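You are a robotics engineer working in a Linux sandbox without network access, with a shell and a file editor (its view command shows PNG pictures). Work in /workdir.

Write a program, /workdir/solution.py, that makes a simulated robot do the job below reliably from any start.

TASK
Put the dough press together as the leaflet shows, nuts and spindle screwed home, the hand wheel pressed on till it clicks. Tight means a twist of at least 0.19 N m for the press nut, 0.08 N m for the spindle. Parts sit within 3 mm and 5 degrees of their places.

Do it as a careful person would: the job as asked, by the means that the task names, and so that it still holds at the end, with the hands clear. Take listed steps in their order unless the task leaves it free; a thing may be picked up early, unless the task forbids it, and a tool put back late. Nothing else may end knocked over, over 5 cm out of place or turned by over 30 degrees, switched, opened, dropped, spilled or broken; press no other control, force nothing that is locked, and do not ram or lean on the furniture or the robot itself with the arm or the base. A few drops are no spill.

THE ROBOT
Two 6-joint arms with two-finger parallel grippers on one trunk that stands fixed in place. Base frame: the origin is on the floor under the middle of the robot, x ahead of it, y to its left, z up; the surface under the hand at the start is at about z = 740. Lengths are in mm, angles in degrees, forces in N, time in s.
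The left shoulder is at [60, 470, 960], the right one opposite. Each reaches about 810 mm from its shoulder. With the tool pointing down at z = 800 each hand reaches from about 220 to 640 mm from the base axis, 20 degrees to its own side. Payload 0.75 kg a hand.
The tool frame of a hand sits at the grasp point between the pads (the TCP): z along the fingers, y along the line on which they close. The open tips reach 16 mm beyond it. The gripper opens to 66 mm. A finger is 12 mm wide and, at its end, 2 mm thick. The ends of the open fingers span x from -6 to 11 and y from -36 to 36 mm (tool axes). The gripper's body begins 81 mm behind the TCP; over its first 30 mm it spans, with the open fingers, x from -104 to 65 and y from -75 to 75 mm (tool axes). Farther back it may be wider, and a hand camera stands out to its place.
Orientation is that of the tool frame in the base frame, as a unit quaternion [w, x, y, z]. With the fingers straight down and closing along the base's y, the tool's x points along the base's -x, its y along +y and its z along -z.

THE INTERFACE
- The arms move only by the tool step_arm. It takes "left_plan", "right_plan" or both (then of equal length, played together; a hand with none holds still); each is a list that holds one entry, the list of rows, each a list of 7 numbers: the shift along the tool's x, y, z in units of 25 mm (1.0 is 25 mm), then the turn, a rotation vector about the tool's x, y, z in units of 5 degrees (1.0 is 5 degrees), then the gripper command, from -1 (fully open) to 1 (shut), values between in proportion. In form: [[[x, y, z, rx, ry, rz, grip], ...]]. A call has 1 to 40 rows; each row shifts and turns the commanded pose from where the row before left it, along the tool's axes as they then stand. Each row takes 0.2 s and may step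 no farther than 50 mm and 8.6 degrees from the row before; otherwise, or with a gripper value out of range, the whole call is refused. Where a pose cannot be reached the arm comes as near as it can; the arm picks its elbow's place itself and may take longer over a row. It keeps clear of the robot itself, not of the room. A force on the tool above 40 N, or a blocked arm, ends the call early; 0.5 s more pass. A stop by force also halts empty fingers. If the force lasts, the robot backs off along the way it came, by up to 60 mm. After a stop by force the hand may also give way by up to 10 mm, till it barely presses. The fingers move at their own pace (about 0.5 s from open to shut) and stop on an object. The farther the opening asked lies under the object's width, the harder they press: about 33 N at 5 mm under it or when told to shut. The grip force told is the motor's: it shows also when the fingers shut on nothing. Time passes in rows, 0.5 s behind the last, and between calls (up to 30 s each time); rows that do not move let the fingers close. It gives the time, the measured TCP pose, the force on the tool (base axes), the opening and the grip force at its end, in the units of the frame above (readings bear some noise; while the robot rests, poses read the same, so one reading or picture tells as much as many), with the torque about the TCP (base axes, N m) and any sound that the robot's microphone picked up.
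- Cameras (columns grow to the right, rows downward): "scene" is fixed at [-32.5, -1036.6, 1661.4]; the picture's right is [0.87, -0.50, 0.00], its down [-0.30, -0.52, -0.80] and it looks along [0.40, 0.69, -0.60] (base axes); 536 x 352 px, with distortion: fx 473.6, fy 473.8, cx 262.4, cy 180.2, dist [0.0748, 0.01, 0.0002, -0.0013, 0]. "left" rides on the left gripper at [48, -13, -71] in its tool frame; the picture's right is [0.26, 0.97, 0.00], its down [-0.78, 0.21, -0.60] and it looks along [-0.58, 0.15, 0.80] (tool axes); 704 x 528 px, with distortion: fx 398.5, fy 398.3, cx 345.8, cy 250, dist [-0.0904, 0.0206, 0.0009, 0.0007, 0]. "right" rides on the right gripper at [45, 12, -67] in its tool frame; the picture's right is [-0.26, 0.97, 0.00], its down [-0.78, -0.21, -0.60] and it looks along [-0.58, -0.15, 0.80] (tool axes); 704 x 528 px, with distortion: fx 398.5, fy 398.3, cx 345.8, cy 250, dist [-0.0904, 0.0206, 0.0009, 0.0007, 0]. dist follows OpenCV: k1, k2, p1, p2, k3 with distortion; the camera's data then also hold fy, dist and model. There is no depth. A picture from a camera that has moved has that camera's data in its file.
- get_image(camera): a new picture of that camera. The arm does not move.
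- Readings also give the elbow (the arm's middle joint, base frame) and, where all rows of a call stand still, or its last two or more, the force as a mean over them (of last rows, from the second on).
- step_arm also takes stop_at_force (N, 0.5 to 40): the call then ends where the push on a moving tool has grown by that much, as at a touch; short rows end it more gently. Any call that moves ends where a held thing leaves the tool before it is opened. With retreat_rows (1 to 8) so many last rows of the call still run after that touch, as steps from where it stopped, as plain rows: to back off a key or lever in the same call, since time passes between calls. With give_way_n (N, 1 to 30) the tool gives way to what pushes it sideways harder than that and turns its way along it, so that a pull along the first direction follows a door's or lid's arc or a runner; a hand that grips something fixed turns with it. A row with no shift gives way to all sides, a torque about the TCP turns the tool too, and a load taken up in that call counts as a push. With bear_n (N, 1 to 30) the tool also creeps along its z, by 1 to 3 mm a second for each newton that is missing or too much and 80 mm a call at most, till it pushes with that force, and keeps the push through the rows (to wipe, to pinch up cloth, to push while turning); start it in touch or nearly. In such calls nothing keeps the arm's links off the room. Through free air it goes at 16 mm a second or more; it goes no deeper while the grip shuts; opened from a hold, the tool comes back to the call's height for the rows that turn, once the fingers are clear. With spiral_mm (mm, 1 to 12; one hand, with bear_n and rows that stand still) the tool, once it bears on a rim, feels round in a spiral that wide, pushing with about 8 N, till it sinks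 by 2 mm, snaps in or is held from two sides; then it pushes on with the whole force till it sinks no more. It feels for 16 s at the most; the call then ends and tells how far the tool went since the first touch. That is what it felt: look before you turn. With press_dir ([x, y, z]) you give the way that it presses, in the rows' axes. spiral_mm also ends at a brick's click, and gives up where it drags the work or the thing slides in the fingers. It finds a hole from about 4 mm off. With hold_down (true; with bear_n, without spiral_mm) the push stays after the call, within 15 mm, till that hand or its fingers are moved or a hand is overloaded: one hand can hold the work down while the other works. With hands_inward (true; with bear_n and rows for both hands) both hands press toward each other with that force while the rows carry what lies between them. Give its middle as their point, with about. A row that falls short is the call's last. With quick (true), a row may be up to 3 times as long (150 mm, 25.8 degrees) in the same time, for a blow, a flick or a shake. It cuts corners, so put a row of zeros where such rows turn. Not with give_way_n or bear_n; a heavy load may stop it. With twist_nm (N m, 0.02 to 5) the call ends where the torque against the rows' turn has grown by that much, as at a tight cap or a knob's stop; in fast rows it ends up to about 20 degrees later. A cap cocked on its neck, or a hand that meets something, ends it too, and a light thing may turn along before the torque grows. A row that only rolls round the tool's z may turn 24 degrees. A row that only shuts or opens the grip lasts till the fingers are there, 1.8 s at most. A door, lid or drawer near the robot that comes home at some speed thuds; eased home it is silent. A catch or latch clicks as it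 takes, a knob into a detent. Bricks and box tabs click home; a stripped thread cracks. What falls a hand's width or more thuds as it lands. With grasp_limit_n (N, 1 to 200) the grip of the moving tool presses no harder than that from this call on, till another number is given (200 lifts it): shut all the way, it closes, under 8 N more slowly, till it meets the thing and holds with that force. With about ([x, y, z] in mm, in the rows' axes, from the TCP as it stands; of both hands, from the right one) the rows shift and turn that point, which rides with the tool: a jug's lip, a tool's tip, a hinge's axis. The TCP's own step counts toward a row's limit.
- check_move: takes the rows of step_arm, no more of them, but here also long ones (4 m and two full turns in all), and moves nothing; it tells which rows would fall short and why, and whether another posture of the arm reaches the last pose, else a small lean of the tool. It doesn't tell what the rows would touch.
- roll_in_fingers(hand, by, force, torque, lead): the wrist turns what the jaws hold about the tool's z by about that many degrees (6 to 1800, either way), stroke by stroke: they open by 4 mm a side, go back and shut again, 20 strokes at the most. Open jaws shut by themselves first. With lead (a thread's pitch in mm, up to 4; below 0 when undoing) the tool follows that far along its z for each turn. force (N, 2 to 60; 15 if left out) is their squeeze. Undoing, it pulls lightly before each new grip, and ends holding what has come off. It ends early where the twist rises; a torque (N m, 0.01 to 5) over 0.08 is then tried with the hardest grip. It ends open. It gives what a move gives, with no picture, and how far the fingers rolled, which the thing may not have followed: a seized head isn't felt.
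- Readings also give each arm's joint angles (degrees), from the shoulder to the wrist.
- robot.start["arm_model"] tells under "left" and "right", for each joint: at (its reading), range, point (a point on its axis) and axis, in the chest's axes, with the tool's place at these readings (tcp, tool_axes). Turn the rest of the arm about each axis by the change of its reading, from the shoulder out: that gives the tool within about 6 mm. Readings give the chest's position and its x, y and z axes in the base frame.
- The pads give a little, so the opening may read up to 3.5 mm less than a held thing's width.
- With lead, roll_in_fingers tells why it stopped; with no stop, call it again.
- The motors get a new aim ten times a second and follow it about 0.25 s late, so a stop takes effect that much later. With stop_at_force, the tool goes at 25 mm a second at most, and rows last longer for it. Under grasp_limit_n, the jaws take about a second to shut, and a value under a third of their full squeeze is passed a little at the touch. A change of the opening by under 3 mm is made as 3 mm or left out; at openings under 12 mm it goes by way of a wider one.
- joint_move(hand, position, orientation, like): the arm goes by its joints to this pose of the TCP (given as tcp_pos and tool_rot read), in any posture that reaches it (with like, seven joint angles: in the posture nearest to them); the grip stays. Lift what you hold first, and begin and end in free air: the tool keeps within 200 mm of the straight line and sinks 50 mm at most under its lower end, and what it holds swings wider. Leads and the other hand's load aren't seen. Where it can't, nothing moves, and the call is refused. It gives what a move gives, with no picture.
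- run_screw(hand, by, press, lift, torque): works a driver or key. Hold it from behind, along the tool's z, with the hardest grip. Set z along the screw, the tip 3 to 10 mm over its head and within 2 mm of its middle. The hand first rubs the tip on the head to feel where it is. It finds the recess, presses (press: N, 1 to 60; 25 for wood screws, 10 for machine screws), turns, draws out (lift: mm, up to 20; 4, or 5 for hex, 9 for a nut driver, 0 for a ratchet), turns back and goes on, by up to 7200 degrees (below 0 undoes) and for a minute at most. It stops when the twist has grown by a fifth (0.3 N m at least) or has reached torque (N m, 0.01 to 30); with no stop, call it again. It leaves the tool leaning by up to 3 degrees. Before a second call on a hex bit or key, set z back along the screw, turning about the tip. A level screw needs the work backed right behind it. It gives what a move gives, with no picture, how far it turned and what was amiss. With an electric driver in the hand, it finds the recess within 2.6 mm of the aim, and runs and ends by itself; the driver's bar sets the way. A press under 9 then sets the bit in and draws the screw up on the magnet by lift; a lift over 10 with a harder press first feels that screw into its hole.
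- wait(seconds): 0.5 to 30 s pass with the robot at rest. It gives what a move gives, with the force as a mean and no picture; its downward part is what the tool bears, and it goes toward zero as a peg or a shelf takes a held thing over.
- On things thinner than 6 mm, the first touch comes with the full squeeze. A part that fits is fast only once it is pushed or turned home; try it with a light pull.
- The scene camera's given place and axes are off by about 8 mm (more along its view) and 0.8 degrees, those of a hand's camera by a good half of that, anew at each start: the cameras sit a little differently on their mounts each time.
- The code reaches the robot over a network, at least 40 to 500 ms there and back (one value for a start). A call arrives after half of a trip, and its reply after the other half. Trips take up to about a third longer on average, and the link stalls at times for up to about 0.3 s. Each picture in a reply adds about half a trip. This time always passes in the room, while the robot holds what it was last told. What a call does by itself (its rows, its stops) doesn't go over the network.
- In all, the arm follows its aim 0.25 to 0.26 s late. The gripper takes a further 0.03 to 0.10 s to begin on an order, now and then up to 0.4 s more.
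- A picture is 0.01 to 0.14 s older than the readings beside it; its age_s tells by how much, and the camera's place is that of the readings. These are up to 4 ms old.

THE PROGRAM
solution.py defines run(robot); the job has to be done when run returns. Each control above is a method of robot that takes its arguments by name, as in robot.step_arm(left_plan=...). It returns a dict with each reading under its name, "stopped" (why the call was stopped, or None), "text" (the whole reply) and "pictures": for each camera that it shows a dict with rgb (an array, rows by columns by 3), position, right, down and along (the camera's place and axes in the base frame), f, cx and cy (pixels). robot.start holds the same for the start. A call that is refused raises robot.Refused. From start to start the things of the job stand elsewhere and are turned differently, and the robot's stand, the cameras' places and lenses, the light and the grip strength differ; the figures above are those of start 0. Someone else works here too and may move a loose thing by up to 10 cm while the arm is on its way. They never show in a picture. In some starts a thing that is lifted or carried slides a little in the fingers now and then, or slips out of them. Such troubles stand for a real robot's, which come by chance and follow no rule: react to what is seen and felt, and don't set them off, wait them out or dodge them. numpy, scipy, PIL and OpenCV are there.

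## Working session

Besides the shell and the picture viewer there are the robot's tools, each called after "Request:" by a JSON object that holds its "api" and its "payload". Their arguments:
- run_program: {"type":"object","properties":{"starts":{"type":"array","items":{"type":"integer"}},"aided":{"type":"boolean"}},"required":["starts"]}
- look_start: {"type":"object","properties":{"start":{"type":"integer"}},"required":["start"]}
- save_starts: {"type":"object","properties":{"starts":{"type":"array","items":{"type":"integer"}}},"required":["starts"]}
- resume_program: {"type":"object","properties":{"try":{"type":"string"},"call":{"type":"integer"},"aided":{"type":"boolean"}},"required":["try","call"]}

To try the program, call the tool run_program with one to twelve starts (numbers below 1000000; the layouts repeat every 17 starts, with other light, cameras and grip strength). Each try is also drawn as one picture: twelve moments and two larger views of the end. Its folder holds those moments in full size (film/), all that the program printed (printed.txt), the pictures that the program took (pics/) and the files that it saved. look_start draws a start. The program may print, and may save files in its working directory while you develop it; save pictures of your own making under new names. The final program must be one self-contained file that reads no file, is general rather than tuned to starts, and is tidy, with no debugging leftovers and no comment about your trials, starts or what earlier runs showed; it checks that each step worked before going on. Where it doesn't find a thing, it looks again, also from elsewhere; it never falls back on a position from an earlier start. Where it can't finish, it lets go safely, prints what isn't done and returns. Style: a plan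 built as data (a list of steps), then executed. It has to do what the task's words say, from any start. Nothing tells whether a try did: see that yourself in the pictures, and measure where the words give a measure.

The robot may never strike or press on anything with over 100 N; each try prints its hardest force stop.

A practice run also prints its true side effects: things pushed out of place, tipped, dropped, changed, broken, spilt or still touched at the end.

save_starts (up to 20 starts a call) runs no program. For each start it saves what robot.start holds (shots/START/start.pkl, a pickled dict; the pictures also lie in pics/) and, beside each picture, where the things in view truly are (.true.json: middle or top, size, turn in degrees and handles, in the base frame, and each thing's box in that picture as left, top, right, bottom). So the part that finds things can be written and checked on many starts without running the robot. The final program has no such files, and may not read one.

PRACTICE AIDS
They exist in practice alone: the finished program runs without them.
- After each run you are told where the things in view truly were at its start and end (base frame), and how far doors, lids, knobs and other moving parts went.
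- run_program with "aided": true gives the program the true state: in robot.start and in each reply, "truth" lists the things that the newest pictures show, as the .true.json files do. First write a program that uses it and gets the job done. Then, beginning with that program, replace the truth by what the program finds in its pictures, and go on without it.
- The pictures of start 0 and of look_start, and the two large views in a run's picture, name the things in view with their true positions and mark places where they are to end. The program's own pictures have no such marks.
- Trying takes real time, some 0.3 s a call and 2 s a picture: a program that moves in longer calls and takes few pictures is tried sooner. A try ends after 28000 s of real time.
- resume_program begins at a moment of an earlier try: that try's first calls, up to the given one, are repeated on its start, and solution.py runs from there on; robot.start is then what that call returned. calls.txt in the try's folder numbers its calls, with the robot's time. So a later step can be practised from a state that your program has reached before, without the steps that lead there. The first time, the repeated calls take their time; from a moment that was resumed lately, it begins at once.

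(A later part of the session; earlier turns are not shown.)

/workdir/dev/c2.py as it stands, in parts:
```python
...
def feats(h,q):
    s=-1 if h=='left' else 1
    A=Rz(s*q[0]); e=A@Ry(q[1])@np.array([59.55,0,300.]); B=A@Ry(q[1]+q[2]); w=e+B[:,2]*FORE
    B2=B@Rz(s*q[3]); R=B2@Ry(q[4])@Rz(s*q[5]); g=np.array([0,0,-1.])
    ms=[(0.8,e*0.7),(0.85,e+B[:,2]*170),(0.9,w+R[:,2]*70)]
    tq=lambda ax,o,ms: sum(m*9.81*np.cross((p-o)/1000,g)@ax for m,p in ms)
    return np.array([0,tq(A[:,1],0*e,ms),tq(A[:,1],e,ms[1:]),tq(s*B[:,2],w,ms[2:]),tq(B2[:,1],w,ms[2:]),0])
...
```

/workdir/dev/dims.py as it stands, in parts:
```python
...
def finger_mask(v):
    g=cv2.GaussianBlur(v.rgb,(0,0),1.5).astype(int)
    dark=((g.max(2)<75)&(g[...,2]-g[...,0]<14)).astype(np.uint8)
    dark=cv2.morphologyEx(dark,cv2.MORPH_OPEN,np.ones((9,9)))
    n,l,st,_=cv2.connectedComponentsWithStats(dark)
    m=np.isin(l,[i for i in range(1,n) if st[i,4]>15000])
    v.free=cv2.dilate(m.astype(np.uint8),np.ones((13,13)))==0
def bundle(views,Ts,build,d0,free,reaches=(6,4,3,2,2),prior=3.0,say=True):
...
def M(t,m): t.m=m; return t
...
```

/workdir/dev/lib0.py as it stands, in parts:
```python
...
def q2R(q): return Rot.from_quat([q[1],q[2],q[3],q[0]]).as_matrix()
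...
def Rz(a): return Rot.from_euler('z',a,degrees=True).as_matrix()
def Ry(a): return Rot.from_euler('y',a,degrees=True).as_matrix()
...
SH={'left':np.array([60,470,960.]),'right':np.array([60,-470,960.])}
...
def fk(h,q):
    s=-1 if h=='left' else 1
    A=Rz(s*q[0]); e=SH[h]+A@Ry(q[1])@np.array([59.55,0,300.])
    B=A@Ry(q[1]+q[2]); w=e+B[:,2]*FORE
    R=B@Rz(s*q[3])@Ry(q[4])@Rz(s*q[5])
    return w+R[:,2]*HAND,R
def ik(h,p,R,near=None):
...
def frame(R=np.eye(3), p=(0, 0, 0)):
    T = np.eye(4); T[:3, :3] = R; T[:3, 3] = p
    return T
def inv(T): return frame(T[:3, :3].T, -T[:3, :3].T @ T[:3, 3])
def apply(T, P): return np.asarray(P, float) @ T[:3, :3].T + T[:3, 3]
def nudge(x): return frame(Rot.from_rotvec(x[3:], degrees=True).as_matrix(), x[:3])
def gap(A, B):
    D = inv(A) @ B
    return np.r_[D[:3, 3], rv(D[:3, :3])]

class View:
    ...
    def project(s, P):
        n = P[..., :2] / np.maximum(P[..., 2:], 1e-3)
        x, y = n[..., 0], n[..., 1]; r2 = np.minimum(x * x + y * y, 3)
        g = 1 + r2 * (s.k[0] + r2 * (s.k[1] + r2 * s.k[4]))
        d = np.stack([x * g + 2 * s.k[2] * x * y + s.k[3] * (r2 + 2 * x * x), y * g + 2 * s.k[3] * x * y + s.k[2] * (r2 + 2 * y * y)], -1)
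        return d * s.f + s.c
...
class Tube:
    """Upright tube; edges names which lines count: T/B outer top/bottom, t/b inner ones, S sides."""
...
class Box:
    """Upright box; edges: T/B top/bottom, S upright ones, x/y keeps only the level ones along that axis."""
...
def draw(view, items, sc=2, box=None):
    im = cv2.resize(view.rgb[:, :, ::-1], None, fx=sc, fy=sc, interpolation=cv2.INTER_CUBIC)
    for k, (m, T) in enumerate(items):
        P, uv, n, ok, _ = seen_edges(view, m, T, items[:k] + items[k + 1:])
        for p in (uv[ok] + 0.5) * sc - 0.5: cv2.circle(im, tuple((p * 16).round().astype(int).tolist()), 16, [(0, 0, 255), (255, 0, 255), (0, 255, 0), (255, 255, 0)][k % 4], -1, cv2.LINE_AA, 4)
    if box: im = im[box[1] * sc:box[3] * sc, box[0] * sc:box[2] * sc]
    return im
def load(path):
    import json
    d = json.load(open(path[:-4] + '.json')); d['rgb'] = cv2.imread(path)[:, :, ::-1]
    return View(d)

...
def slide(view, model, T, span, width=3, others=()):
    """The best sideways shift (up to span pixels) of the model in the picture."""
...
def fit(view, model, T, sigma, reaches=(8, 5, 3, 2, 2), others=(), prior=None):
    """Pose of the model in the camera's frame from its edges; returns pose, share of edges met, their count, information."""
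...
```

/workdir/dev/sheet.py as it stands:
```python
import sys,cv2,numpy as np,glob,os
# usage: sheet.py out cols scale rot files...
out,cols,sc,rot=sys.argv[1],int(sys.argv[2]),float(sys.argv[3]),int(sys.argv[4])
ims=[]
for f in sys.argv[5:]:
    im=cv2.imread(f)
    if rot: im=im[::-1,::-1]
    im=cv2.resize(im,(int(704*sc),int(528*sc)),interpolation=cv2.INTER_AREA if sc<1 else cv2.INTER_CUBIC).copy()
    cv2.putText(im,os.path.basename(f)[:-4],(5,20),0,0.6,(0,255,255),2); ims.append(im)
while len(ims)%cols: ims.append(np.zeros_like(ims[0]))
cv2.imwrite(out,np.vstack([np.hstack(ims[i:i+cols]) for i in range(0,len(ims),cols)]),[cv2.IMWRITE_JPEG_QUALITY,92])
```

View /workdir/dev/v.jpg

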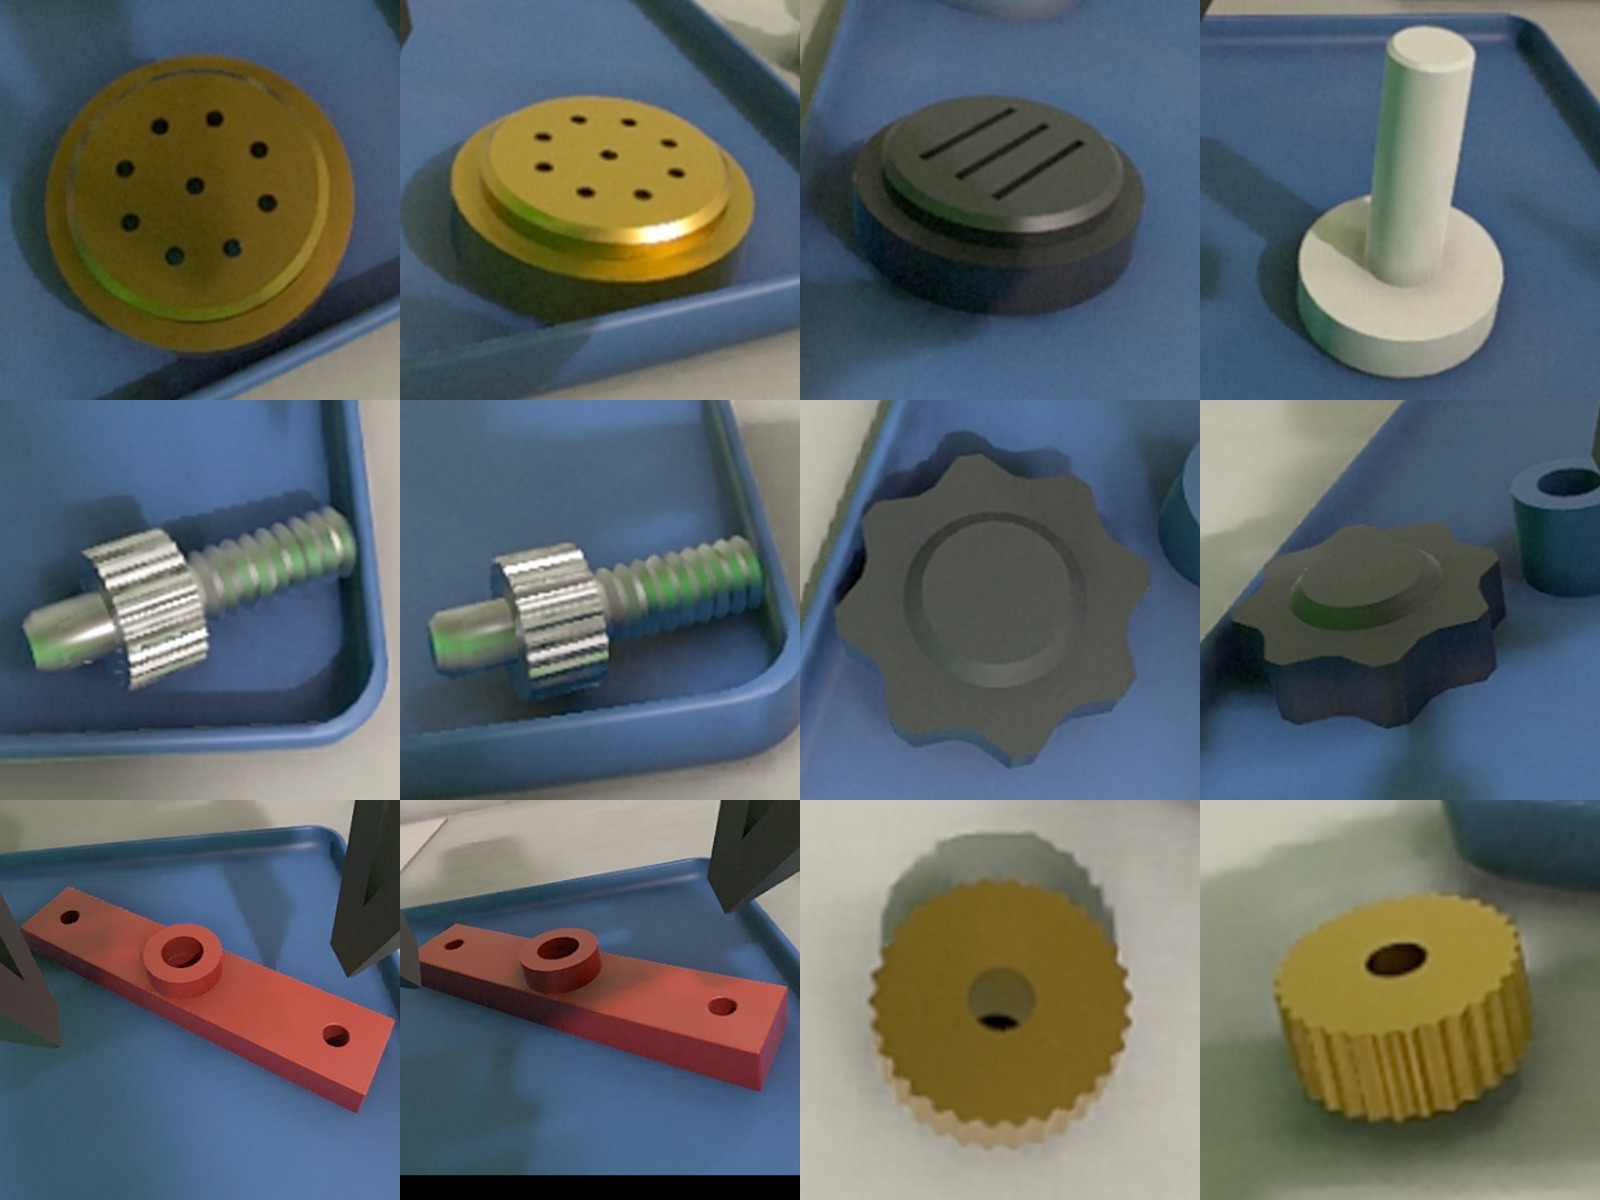

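```bash
cd /workdir/dev; cat > d3.py <<'E'
from dims import *
import sys
np.set_printoptions(precision=2)
sets={(s,h):(X,off,X0) for s,h,X,F,off,X0 in pickle.load(open('fing.pkl','rb'))}
class Star(Tube):
    def lines(s,eye):
        a=(np.arange(64)+0.5)*2*np.pi/64
        def P(a):
            ph=abs((a*8/2/np.pi+0.5)%1-0.5)*2
            r=s.r2-(s.r2-s.r1)*np.sin(np.clip((ph-s.flat)/(1-s.flat),0,1)*np.pi/2)
            return np.c_[r*np.cos(a),r*np.sin(a)]
        d=P(a+1e-3)-P(a); d/=np.linalg.norm(d,axis=1,keepdims=True)
        for z in (s.z0,s.z1): yield np.c_[P(a),np.full(64,z)],np.c_[d,np.zeros(64)]
def die(d): return [M(Tube(26,0,d['zb'],0,edges='TB'),2),Tube(d['rs'],d['zb'],d['zc'],0,edges='TB'),Tube(d['rt'],d['zc'],16,0,edges='T')]
def barrel(d): return [M(Tube(25.5,0,58,d['ri'],edges='TBSt'),16)]
def piston(d): return [M(Tube(21.5,0,d['zd'],0,edges='TBS'),2),M(Tube(d['rs'],d['zd'],d['zc'],0,edges='TS',n=24),16),Tube(d['rt'],d['zc'],64,0,edges='T',n=24)]
def yoke(d): return [Box((-63,-13,0),(63,13,d['zb']),'TBS',(40,8,3)),Tube(d['ro'],d['zb'],d['zt'],d['ri'],edges='TBt',n=32)]+[Tube(d['rh'],d['zb']-0.1,d['zb'],0,(s*d['px'],0),'T',12) for s in (-1,1)]
def nut(d): return [M(Tube(d['r'],d['z0'],15,d['ri'],edges='TBSt',n=32),4)]
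def spindle(d): return [M(Tube(d['rt'],0,d['z1'],0,edges='BS',n=16),10),M(Tube(d['rc'],d['z1'],d['z2'],0,edges='TBS',n=32),5),M(Tube(d['rp'],d['z2'],d['zc'],0,edges='S',n=16),5),Tube(d['rq'],d['zc'],54,0,edges='T',n=16)]
def wheel(d):
    s=Star(d['r1'],0,d['zb']); s.r1=d['r1'];s.r2=d['r2'];s.flat=d['fl']
    return [s,Tube(d['rb'],d['zb'],d['zb']+0.01,0,edges='T',n=32),Tube(d['rt'],d['zb'],16,0,edges='T',n=32)]
PARTS={'ribbon die':(die,dict(zb=11,rs=22,zc=14.5,rt=20.5),16),'noodle die':(die,dict(zb=11,rs=22,zc=14.5,rt=20.5),16),'press barrel':(barrel,dict(ri=22),58),
'piston':(piston,dict(zd=9,rs=8,zc=63,rt=7),64),'yoke':(yoke,dict(zb=13,ro=11.5,zt=20,ri=7,rh=3.5,px=50),20),'press nut':(nut,dict(r=12.7,ri=3.4,z0=0),15),
'spindle':(spindle,dict(rt=6,z1=26,z2=40,rc=10.8,rp=5,zc=52,rq=4),54),'hand wheel':(wheel,dict(r1=22,r2=25.5,fl=0.15,zb=13,rb=14,rt=11.5),16)}
def views(name):
    out=[]
    for (s,h),(X,off,X0) in sets.items():
        rec=pickle.load(open(f'cal{s}.pkl','rb'))
        lines={}
        for e in rec:
            if e['h']!=h or e['tag'] in('stand','roll','back','finger','left','right') or e['tag']!=name.split()[0]: continue
            v=View(e['pic']); finger_mask(v); tool=v.T@inv(X0); q=ik(h,tool[:3,3],tool[:3,:3]); 
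            if q is None: continue
            p,R=fk(h,q+off); C=frame(R,p)@X
            for t in e['truth']:
                if t['name']!=name: continue
                H=PARTS[name][2]
                if name=='spindle':
                    Ws=[frame(Rz(t['yaw']+a)@Ry(t['tilt']),t['centre'])@frame(p=(0,0,-H/2)) for a in range(0,360,10)]
                else: Ws=[frame(Rz(t['yaw']+a),t['centre'])@frame(p=(0,0,-H/2)) for a in ([0] if name!='hand wheel' else [0,22.5])]
                m=PARTS[name][0](PARTS[name][1]); best=None
                for W in Ws:
                    T=slide(v,m,inv(C)@W,10,2); T,qq,n,_=fit(v,m,T,[4]*3+[.5,.5,.5 if name!='hand wheel' else 5] if name!='spindle' else [4]*3+[3]*3,(5,4,3,2,2))
                    if best is None or qq>best[1]: best=(T,qq,n,W)
                T,qq,n,W=best
                if n>60: out.append((v,T)); print(s,round(qq,2),n,gap(W,C@T),t['yaw'] if name=='spindle' else '',W[:3,2] if name=='spindle' else '')
    return out
for name in sys.argv[1:]:
    print(name); V=views(name); b,d,_=PARTS[name]
    d,Ts=bundle([v for v,_ in V],[T for _,T in V],b,d,list(d),(5,4,3,2,2))
    ims=[]
    for (v,_),T in list(zip(V,Ts))[:6]:
        c=v.project(apply(T,[0,0,PARTS[name][2]/2])).astype(int); hf=int(np.clip(398/T[2,3]*(70 if name=='yoke' else 38),30,200))
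        im=cv2.copyMakeBorder(draw(v,[(b(d),T)],3),600,600,600,600,0)
        ims.append(cv2.resize(im[600+(c[1]-hf)*3:600+(c[1]+hf)*3,600+(c[0]-hf)*3:600+(c[0]+hf)*3],(300,300),interpolation=cv2.INTER_AREA))
    while len(ims)<6: ims.append(ims[0]*0)
    cv2.imwrite(f'd_{name.split()[-1]}.jpg',np.hstack(ims))
E
(python d3.py 'noodle die' 'press barrel' piston yoke > o1.txt 2>&1 &) ; python d3.py 'press nut' spindle 'hand wheel'; sleep 5; cat o1.txt
```

```text
press nut
7 0.74 87 [ 1.3  -0.33 -0.15 -0.01 -0.11  0.  ]  
7 0.77 88 [ 1.24 -0.38  0.32  0.03 -0.01  0.  ]  
7 0.67 89 [ 0.31 -0.89  0.96  0.01  0.07 -0.  ]  
13 0.63 89 [ 1.59  2.32  2.87  0.09 -0.03 -0.  ]  
13 0.74 86 [-2.22  4.36 -0.2   0.05  0.02  0.  ]  
13 0.67 89 [ 1.99  2.12  2.09  0.07 -0.07 -0.  ]  
13 0.72 88 [-2.25  4.54  0.06 -0.13 -0.05  0.  ]  
13 0.72 89 [ 2.9   1.7   2.27  0.07 -0.01  0.  ]  
13 0.6 89 [-0.48  4.23  1.73 -0.09 -0.07  0.  ]  
10 0.73 88 [3.44 2.15 0.17 0.02 0.01 0.  ]  
10 0.72 86 [ 1.6   3.97 -0.17 -0.03 -0.11  0.  ]  
10 0.66 89 [ 2.56  1.84  0.65 -0.01  0.1   0.  ]  
10 0.71 88 [ 1.25  3.42  0.67 -0.15 -0.02  0.  ]  
10 0.64 88 [ 2.45  1.76  0.47 -0.03  0.07  0.  ]  
10 0.67 88 [ 1.6   3.77 -0.05 -0.08  0.01  0.  ]  
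14 0.04 82 [ 1.76  3.07 -0.69 -0.   -0.   -0.  ]  
14 0.27 87 [-1.28 -0.68 -0.16 -0.01  0.02  0.  ]  
14 0.33 88 [-1.56 -0.78 -0.13  0.01  0.01 -0.  ]  
{'r': 12.71, 'ri': 3.17, 'z0': 0.7} med 0.23
spindle
7 0.54 107 [ 3.38 -1.6   1.29  0.94 -0.35  0.  ] 1.0 [-0.35  0.92  0.16]
7 0.56 107 [ 6.27 -5.9  -0.27  1.68  0.52  0.  ] 1.0 [-0.35  0.92  0.16]
7 0.55 107 [-2.28  2.01  1.82  1.26  0.55  0.  ] 1.0 [-0.35  0.92  0.16]
13 0.49 98 [-2.61  2.72  3.61 -0.17  0.07 -0.  ] 145.0 [ 0.81 -0.56  0.17]
13 0.4 104 [-1.05  3.02  3.61  0.09 -1.55  0.  ] 145.0 [ 0.81 -0.56  0.17]
13 0.46 99 [-4.56  1.25  0.8  -0.33 -0.23 -0.  ] 145.0 [-0.89  0.42  0.17]
10 0.53 107 [ 0.49 -2.52  2.99  1.39  1.54 -0.  ] -80.0 [-0.17  0.97  0.17]
10 0.6 105 [ 0.48 -3.32  3.03 -0.39  0.1  -0.  ] -80.0 [-0.17  0.97  0.17]
14 0.36 107 [ 0.02 -2.51 -1.18 -0.97  0.34 -0.  ] 93.0 [0.96 0.22 0.17]
14 0.34 103 [-1.85 -0.76  1.17 -0.58  0.6   0.  ] 93.0 [0.98 0.05 0.17]
14 0.47 72 [-1.52 -2.82  1.59 -1.19  0.29  0.  ] 93.0 [0.96 0.22 0.17]
{'rt': 6.18, 'z1': 26.51, 'z2': 40.22, 'rc': 12.02, 'rp': 5.42, 'zc': 52.04, 'rq': 4.33} med 0.35
hand wheel
7 0.51 160 [-0.22 -0.17  4.16  0.    0.01 -4.48]  
7 0.57 160 [ 0.55  0.18  2.89 -0.01  0.11 -4.61]  
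7 0.64 154 [ 1.31  0.73  1.72 -0.02  0.14 -4.31]  
13 0.33 160 [-1.68 -2.16  4.76  0.06  0.07 -0.34]  
13 0.29 160 [ 2.13 -1.18  0.55 -0.04  0.03  1.11]  
13 0.63 153 [-1.53 -2.54  3.07 -0.23  0.02 -5.06]  
10 0.51 161 [-3.22 -0.1   2.89  0.11 -0.05 -4.09]  
10 0.6 154 [-3.7  -0.85  2.03  0.19 -0.01 -4.26]  
14 0.14 154 [ 2.68 -0.11  1.2   0.02 -0.02 -1.87]  
14 0.21 158 [ 0.95  1.2   2.37 -0.02  0.04  0.86]  
14 0.24 145 [-1.56  0.28  3.42  0.09 -0.09  1.16]  
{'r1': 22.21, 'r2': 26.27, 'fl': 0.2, 'zb': 12.94, 'rb': 15.1, 'rt': 12.1} med 0.15
noodle die
7 0.63 188 [-0.83 -0.86  0.1  -0.07 -0.13  0.  ]  
7 0.63 165 [-1.7   0.36 -0.08  0.08 -0.17  0.  ]  
{'zb': 10.86, 'rs': 21.65, 'zc': 14.52, 'rt': 19.97} med 0.22
press barrel
7 0.79 144 [ 0.13  0.65 -0.72 -0.3  -0.13 -0.  ]  
7 0.73 150 [ 0.61  0.25 -0.76 -0.41 -0.06 -0.  ]  
7 0.74 151 [ 0.91  0.24 -1.57 -0.45 -0.13 -0.  ]  
7 0.63 82 [ 4.2  11.37  1.52  0.06 -0.32 -0.  ]  
13 0.77 77 [ 7.9  -0.75  2.11 -0.08  0.02 -0.  ]  
10 0.67 153 [ 0.97 -0.43  1.39  0.1   0.05 -0.  ]  
{'ri': 21.63} med 0.12
piston
7 0.73 141 [-0.41  0.04  2.86 -0.46 -0.04 -0.  ]  
7 0.64 148 [-0.9  -0.41  0.59 -0.59  0.47 -0.  ]  
7 0.63 144 [ 0.21  1.37  2.86 -0.22 -0.04  0.  ]  
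{'zd': 10.02, 'rs': 8.01, 'zc': 62.41, 'rt': 7.01} med 0.19
yoke
7 0.72 237 [-0.84  0.51  0.49  0.33  0.47 -0.33]  
7 0.59 195 [-0.27  0.08  0.76 -0.09  0.14 -0.47]  
7 0.63 149 [-0.28  0.12  0.2   0.17  0.15 -0.34]  
13 0.54 193 [-1.    3.93  1.91  0.05  0.12 -0.13]  
13 0.52 214 [-0.21  3.7   1.33  0.06  0.13 -0.48]  
10 0.67 185 [-3.77  2.36  0.53  0.35 -0.06 -0.43]  
10 0.58 178 [-2.76  4.25 -1.94  0.02  0.14 -0.35]  
10 0.51 214 [-3.06  0.81 -0.03  0.22  0.2  -0.29]  
14 0.22 235 [-3.35  0.3  -0.95 -0.03  0.14  0.05]  
14 0.34 239 [0.11 0.75 1.22 0.05 0.07 0.16]  
{'zb': 11.41, 'ro': 11.98, 'zt': 19.7, 'ri': 6.36, 'rh': 3.48, 'px': 50.03} med 0.14
```

```bash
cd /workdir/dev; python - <<'E'
import cv2,numpy as np
cv2.imwrite('v.jpg',np.vstack([cv2.imread(f'd_{n}.jpg') for n in ['die','piston','yoke','spindle','wheel']]))
E
P=../runs/007_start14/pics; ls $P/*.png | tail -12; python sheet.py v2.jpg 3 0.7 1 $(ls $P/*.png | tail -11 | sed -n '1p;4p;7p;9p;10p;11p'); tail -32 ../runs/007_start14/log.txt | cut -c1-200
```

```text
../runs/007_start14/pics/242_right.png
../runs/007_start14/pics/244_right.png
../runs/007_start14/pics/246_right.png
../runs/007_start14/pics/249_right.png
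../runs/007_start14/pics/252_right.png
../runs/007_start14/pics/254_right.png
../runs/007_start14/pics/256_right.png
../runs/007_start14/pics/259_right.png
../runs/007_start14/pics/262_right.png
../runs/007_start14/pics/265_right.png
../runs/007_start14/pics/267_right.png
../runs/007_start14/pics/269_right.png
184 roll right cmd [369.4 -82.  950. ] err [ 0.1 -0.7  2. ] rot [-0.  -0.2 -0.4] None 213.9 F [2.1, 1.1, 1.6] [-0.15, 0.2, -0.03] gap 66.1 0.1
186 roll right cmd [369.4 -82.  950. ] err [ 0.1 -0.6  1.9] rot [-0.1 -0.1 -0.1] None 216.2 F [-4.7, -6.3, -1.9] [0.02, -0.14, 0.0] gap 66.1 0.1
188 roll right cmd [369.4 -82.  950. ] err [-0.1 -0.3  1.9] rot [ 0.1 -0.1  0.1] None 218.4 F [-6.5, -9.1, -2.4] [0.1, -0.22, 0.01] gap 66.1 0.1
190 roll right cmd [369.4 -82.  950. ] err [0.2 0.1 2.2] rot [ 0.2 -0.1  0.2] None 220.6 F [-8.9, -10.3, -1.8] [0.14, -0.26, 0.02] gap 66.1 0.1
192  right cmd [ 353.8 -101.5  950. ] err [ 1.4  1.3 -6.1] rot [-0.8  0.6  0. ] None 222.0 F [9.7, 13.2, -0.1] [-0.28, 0.09, 0.02] gap 66.1 0.2
193 back right cmd [369.4 -82.  950. ] err [-0.8 -0.8  3.3] rot [ 0.  -0.1  0. ] None 223.2 F [-9.4, -11.4, -2.9] [0.18, -0.27, 0.02] gap 66.1 0.0
195  right cmd [385.  -62.5 950. ] err [-1.3 -1.   1.1] rot [0. 0. 0.] None 224.6 F [-9.3, -12.3, -3.6] [0.17, -0.24, 0.05] gap 66.1 0.0
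196 back right cmd [369.4 -82.  950. ] err [ 0.2  0.3 -8.1] rot [-0.9  0.7  0. ] None 225.8 F [11.9, 14.6, 1.1] [-0.3, 0.13, 0.06] gap 66.1 0.0
198  right cmd [349.9 -66.4 950. ] err [-0.5  0.5 -6.8] rot [-0.8  0.6  0.2] None 227.2 F [-1.8, -1.9, -4.1] [0.17, -0.28, 0.04] gap 66.1 0.0
199 back right cmd [369.4 -82.  950. ] err [ 1.3  0.4 -6.6] rot [-0.7  0.6 -0.3] None 228.3 F [7.2, 9.5, -0.2] [-0.11, 0.15, 0.02] gap 66.1 0.0
201  right cmd [389.  -97.6 950. ] err [ 0.9  0.6 -6.5] rot [-0.7  0.6 -0.3] None 229.7 F [9.9, 10.0, 0.7] [-0.21, 0.31, -0.05] gap 66.1 0.1
202 back right cmd [369.4 -82.  950. ] err [-1.3  1.1 -8.2] rot [-0.9  0.7  0.3] None 230.9 F [11.6, 15.3, 0.6] [-0.21, 0.21, 0.01] gap 66.1 0.1
204  right cmd [369.4 -82.  930. ] err [-1.2  1.3 -0.3] rot [-0.2  0.2  0.3] None 232.3 F [4.7, 6.9, 2.8] [-0.17, 0.23, 0.04] gap 66.1 0.0
205 back right cmd [369.4 -82.  950. ] err [ -2.1  -0.3 -11. ] rot [-1.   0.8  0.3] None 233.4 F [1.1, 1.2, -6.2] [0.28, -0.2, 0.02] gap 66.1 0.2
207  right cmd [369.4 -82.  970. ] err [ -1.2   0.7 -12.7] rot [-1.2  0.9  0.3] None 234.8 F [0.8, 1.7, -6.1] [0.24, -0.13, -0.01] gap 66.1 0.0
208 back right cmd [369.4 -82.  950. ] err [-0.1  2.1 -2.8] rot [-0.4  0.2  0.3] None 236.0 F [7.3, 9.5, 2.8] [-0.19, 0.21, 0.03] gap 66.1 0.0
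210  right cmd [ 330. -300. 1000.] err [ 2.6  0.5 -2.1] rot [0.3 0.1 0.5] None 238.6 F [8.9, 4.8, 0.7] [0.07, -0.31, 0.03] gap 66.1 0.0
212 spindle right cmd [ 410.  -372.7  815. ] err [-6.1  0.7  3.9] rot [ 0.7  0.2 -0.3] None 241.0 F [-8.4, -1.9, 2.3] [0.02, 0.33, -0.07] gap 66.1 0.0
214 spindle right cmd [ 388.5 -378.7  815. ] err [-1.3  2.3 -2.4] rot [ 0.5  0.8 -0. ] None 243.0 F [8.1, 2.4, -5.0] [-0.09, 0.1, 0.07] gap 66.1 0.1
216 spindle right cmd [ 375.4 -382.3  815. ] err [-0.1  3.9 -1.3] rot [0.4 1.  0. ] None 245.2 F [6.5, 3.4, -4.1] [-0.03, 0.28, -0.04] gap 66.1 0.0
218  right cmd [ 375.4 -382.3  900. ] err [-3.5  2.4 -7. ] rot [0.2 1.3 0.2] None 247.0 F [-0.1, 0.7, -7.3] [-0.01, -0.19, 0.06] gap 66.1 0.1
219 hand wheel right cmd [ 492.9 -371.4  805. ] err [-1.7  5.   1. ] rot [0.6 0.2 0.2] None 249.2 F [-10.7, -2.2, 1.3] [0.12, -0.09, -0.06] gap 66.1 0.2
221 hand wheel right cmd [ 471.2 -376.3  805. ] err [-1.5  3.5 -6.6] rot [ 0.1  1.6 -0. ] None 251.2 F [10.2, 2.0, -5.6] [-0.03, 0.1, 0.0] gap 66.1 0.2
223 hand wheel right cmd [ 457.9 -379.4  805. ] err [-1.4  3.9 -5.4] rot [ 0.3  1.3 -0.3] None 253.3 F [8.5, 2.3, -6.6] [-0.06, 0.23, -0.05] gap 66.1 0.0
225  right cmd [ 457.9 -379.4  900. ] err [-4.7  0.5 -8.1] rot [0.  1.3 0.3] None 255.1 F [0.1, 0.9, -7.1] [0.01, -0.23, 0.03] gap 66.1 0.0
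226 yoke right cmd [ 560.2 -285.9  809. ] err [-3.2  2.7  0.7] rot [ 0.1  0.5 -0.3] None 256.8 F [-10.6, -3.4, 1.9] [-0.04, -0.18, 0.02] gap 66.1 0.1
228 yoke right cmd [ 547.4 -290.6  809. ] err [ -2.4   1.7 -10.6] rot [-0.3  1.9 -0.4] None 258.8 F [11.3, 3.7, -6.7] [0.03, 0.17, -0.07] gap 66.1 0.0
230  right cmd [ 547.4 -290.6  900. ] err [ -4.4   2.7 -13.6] rot [-0.1  1.8  0.3] None 260.8 F [0.9, 0.9, -6.8] [-0.03, -0.25, 0.04] gap 66.1 0.1
231 press nut right cmd [ 429.3 -138.2  800. ] err [ 0.7 -0.8  0.2] rot [-0. -0.  0.] None 262.9 F [-11.5, -9.3, 1.8] [0.0, -0.19, 0.0] gap 66.1 0.2
233 press nut right cmd [ 412.8 -153.1  800. ] err [ 0.3 -1.5 -8.3] rot [-1.   1.3 -0.1] None 265.0 F [10.7, 7.7, -5.4] [-0.06, 0.17, -0.03] gap 66.1 0.1
235 press nut right cmd [ 402.6 -162.2  800. ] err [-1.5  1.6 -6.2] rot [-0.8  1.3  0. ] None 266.9 F [7.3, 6.8, -8.0] [-0.07, 0.13, -0.04] gap 66.1 0.0
237  right cmd [ 402.6 -162.2  950. ] err [ 0.2 -3.  -9.8] rot [-0.7  1.  -0.4] None 268.9 F [0.9, 1.2, -6.6] [0.07, -0.22, 0.05] gap 66.1 0.0
```

View /workdir/dev/v.jpg

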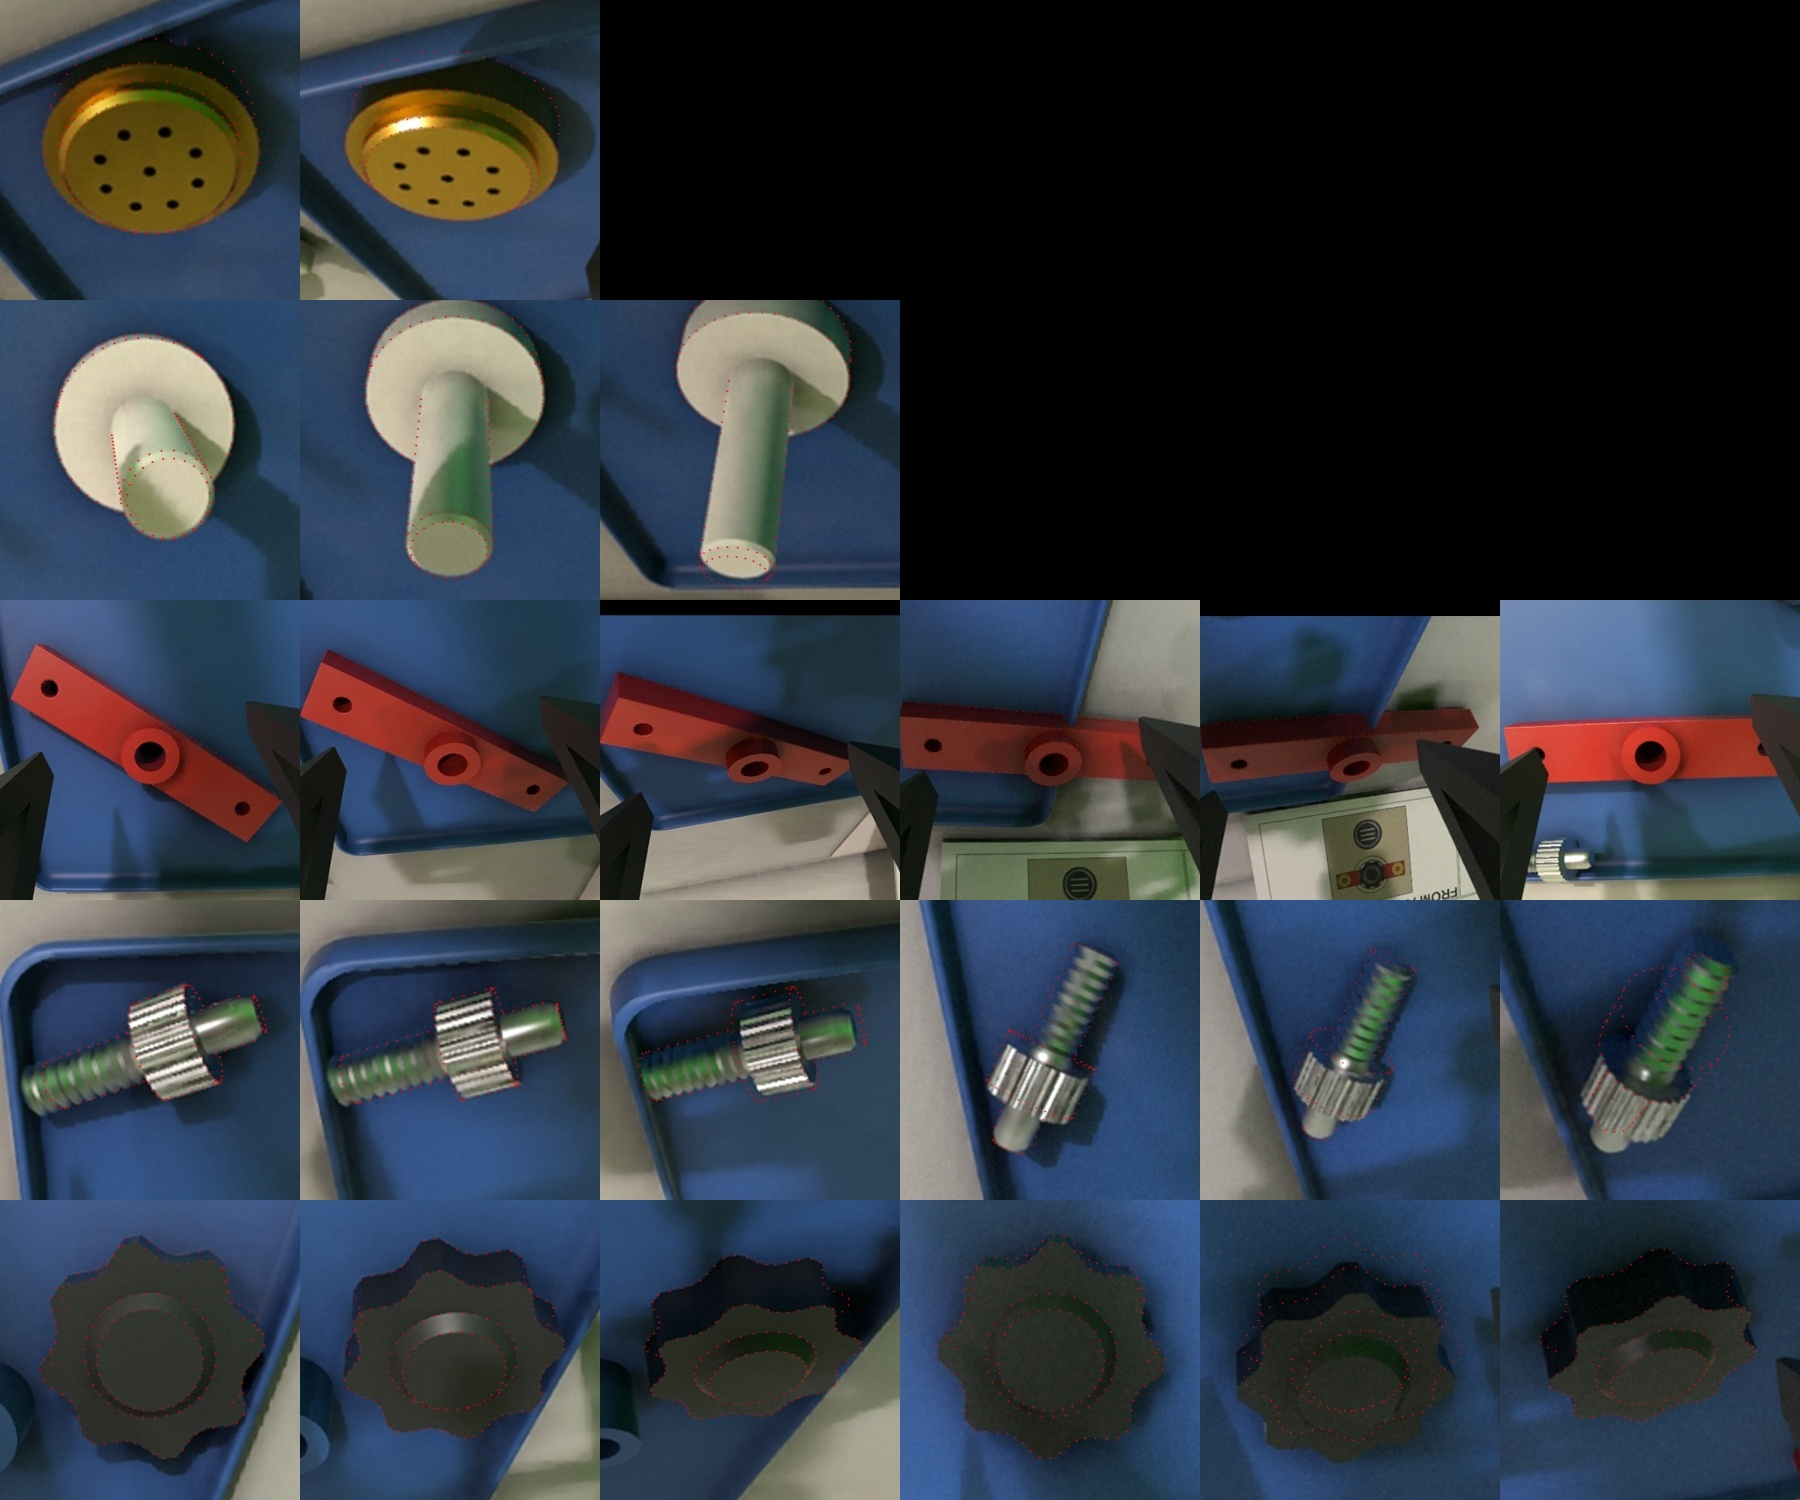

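View /workdir/dev/v2.jpg

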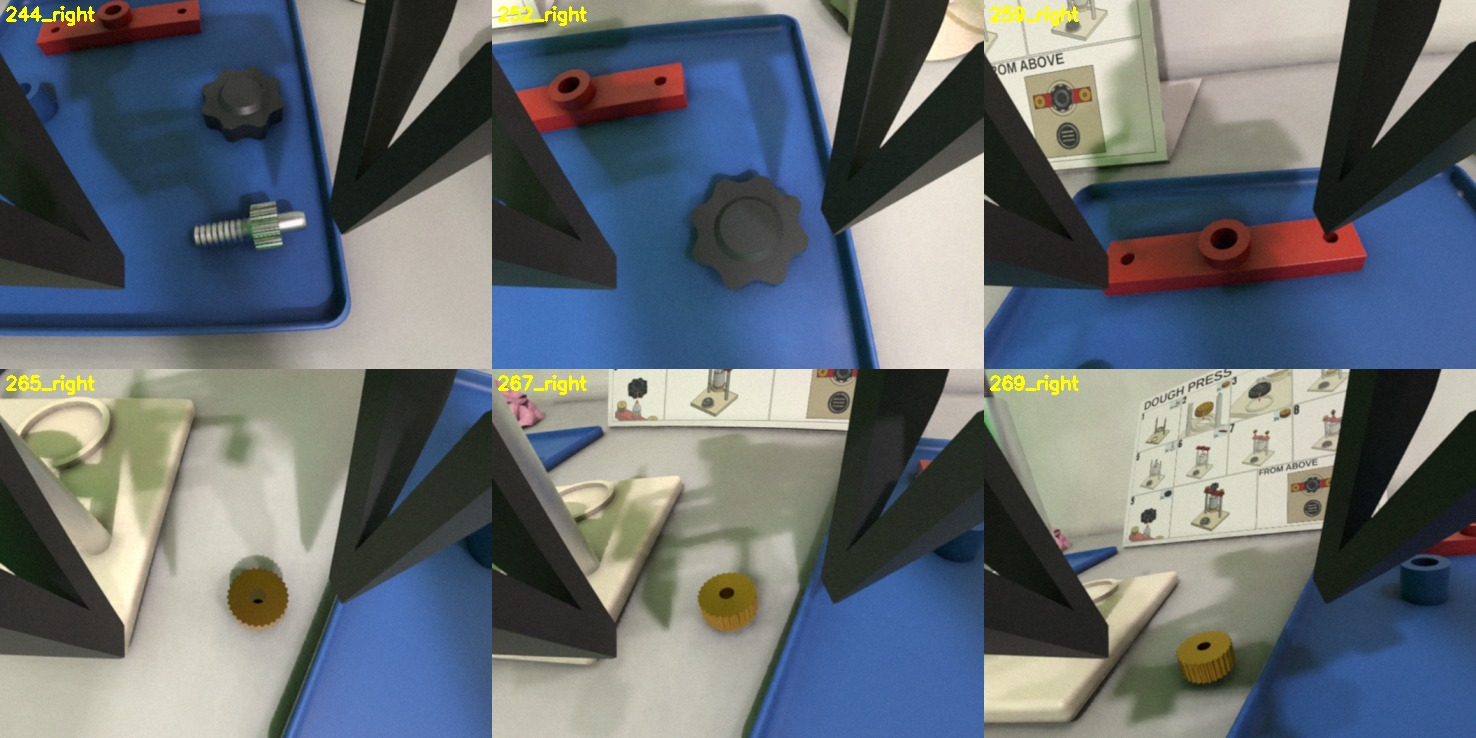

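```bash
cd /workdir/dev
cat > f1.py <<'E'
from dims import *
from c2 import feats
np.set_printoptions(precision=2)
for s in [7,10,13,14]:
    st,log=pickle.load(open(f'/workdir/runs/007_start{s}/log.pkl','rb'))
    cmd={h:frame(q2R(st[h+'_tool_rot']),st[h+'_tcp_pos']) for h in SH}; D={h:[] for h in SH}; bad={h:0 for h in SH}
    if s==7: print(st['pictures']['left']['position'],st['pictures']['left']['right'],st['left_tool_rot'])
    for name,k,r in log:
        if name!='step_arm': continue
        for h in SH:
            if h+'_plan' not in k: continue
            path=[cmd[h]]
            for row in k[h+'_plan'][0]:
                if any(row[:6]): path.append(path[-1]@nudge(np.r_[np.array(row[:3])*25,np.array(row[3:6])*5]))
            cmd[h]=path[-1]
            if 'reach' in r['text'] or r['stopped']: bad[h]=1
            if bad[h] or len(path)<2: continue
            qa,qb=[ik(h,T[:3,3],T[:3,:3]) for T in path[-2:]]; qm=ik(h,np.array(r[h+'_tcp_pos']),q2R(r[h+'_tool_rot']))
            if qa is None or qb is None or qm is None or qb[4]<15: continue
            D[h].append((qb-qa,qm-qb,feats(h,qb),qb))
    del log
    for h in SH:
        if len(D[h])<15: continue
        d,e,f,q=[np.array(x) for x in zip(*D[h])]; print(s,h,len(d))
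        for j in range(6):
            ok=abs(d[:,j])>0.8; sg=np.sign(d[ok,j]); g=f[ok,j]
            if ok.sum()<6: continue
            A=np.c_[np.ones(ok.sum()),-sg,g,-sg*abs(g)] if j in(1,2,3,4) else np.c_[np.ones(ok.sum()),-sg]
            x=least_squares(lambda x:A@x-e[ok,j],np.zeros(A.shape[1]),loss='soft_l1',f_scale=0.05).x
            print('   ',j,ok.sum(),x,'res',np.median(abs(A@x-e[ok,j])).round(3),np.percentile(abs(A@x-e[ok,j]),90).round(2),'g',g.min().round(2),g.max().round(2))
E
python f1.py; P=../runs/004_start7/pics; python sheet.py v.jpg 4 0.62 1 $P/0{03,06,08,10,13,15}_left.png $P/0{19,21,24,26,28,31}_right.png
```

```text
[ 265.6  150.3 1136.7] [-0.26  0.97  0.01] [-0.005, 0.0, 1.0, 0.005]
7 right 55
    0 27 [-0.05  0.01] res 0.126 0.29 g 0.0 0.0
    1 36 [-0.34  0.31  0.08  0.07] res 0.313 0.58 g 3.14 10.17
    2 43 [ 0.78  1.98 -0.15 -0.34] res 0.228 0.81 g 2.62 4.28
    3 21 [-0.03 -0.05  0.52  0.34] res 0.086 0.62 g -0.2 0.11
    4 40 [ 0.11  0.46 -0.09 -0.55] res 0.262 0.58 g -0.16 0.35
    5 37 [0.08 0.13] res 0.133 0.39 g 0.0 0.0
10 right 53
    0 22 [-0.06  0.05] res 0.062 0.28 g 0.0 0.0
    1 37 [-1.07  0.55  0.19  0.03] res 0.126 0.36 g 3.14 10.41
    2 41 [-0.32  0.53  0.09 -0.02] res 0.247 0.58 g 2.38 4.31
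    3 17 [ 0.24  0.4  -0.83 -1.54] res 0.059 0.38 g -0.16 0.19
    4 37 [ 0.21  0.29 -0.52 -0.15] res 0.218 0.4 g -0.16 0.35
    5 35 [-0.22  0.07] res 0.128 0.34 g 0.0 0.0
13 right 55
    0 26 [-0.1   0.12] res 0.087 0.21 g 0.0 0.0
    1 41 [-0.41  0.27  0.13  0.06] res 0.089 0.34 g 2.38 10.2
    2 42 [ 0.42  1.78 -0.07 -0.31] res 0.124 0.4 g 2.24 4.21
    3 20 [-0.27  0.25 -0.85 -0.97] res 0.073 0.25 g -0.22 0.16
    4 39 [ 0.06  0.25 -0.41 -0.03] res 0.157 0.48 g -0.16 0.35
    5 34 [0.11 0.12] res 0.107 0.36 g 0.0 0.0
14 right 53
    0 23 [-0.    0.03] res 0.106 0.28 g 0.0 0.0
    1 34 [-1.95  1.55  0.27 -0.08] res 0.137 0.46 g 3.14 10.13
    2 39 [-2.05  1.4   0.52 -0.3 ] res 0.183 1.0 g 2.69 4.28
    3 21 [-0.08  0.28 -0.13 -0.76] res 0.092 0.33 g -0.16 0.19
    4 38 [ 0.19  0.24 -0.61 -0.68] res 0.167 0.51 g -0.16 0.35
    5 34 [0.09 0.18] res 0.11 0.46 g 0.0 0.0
```

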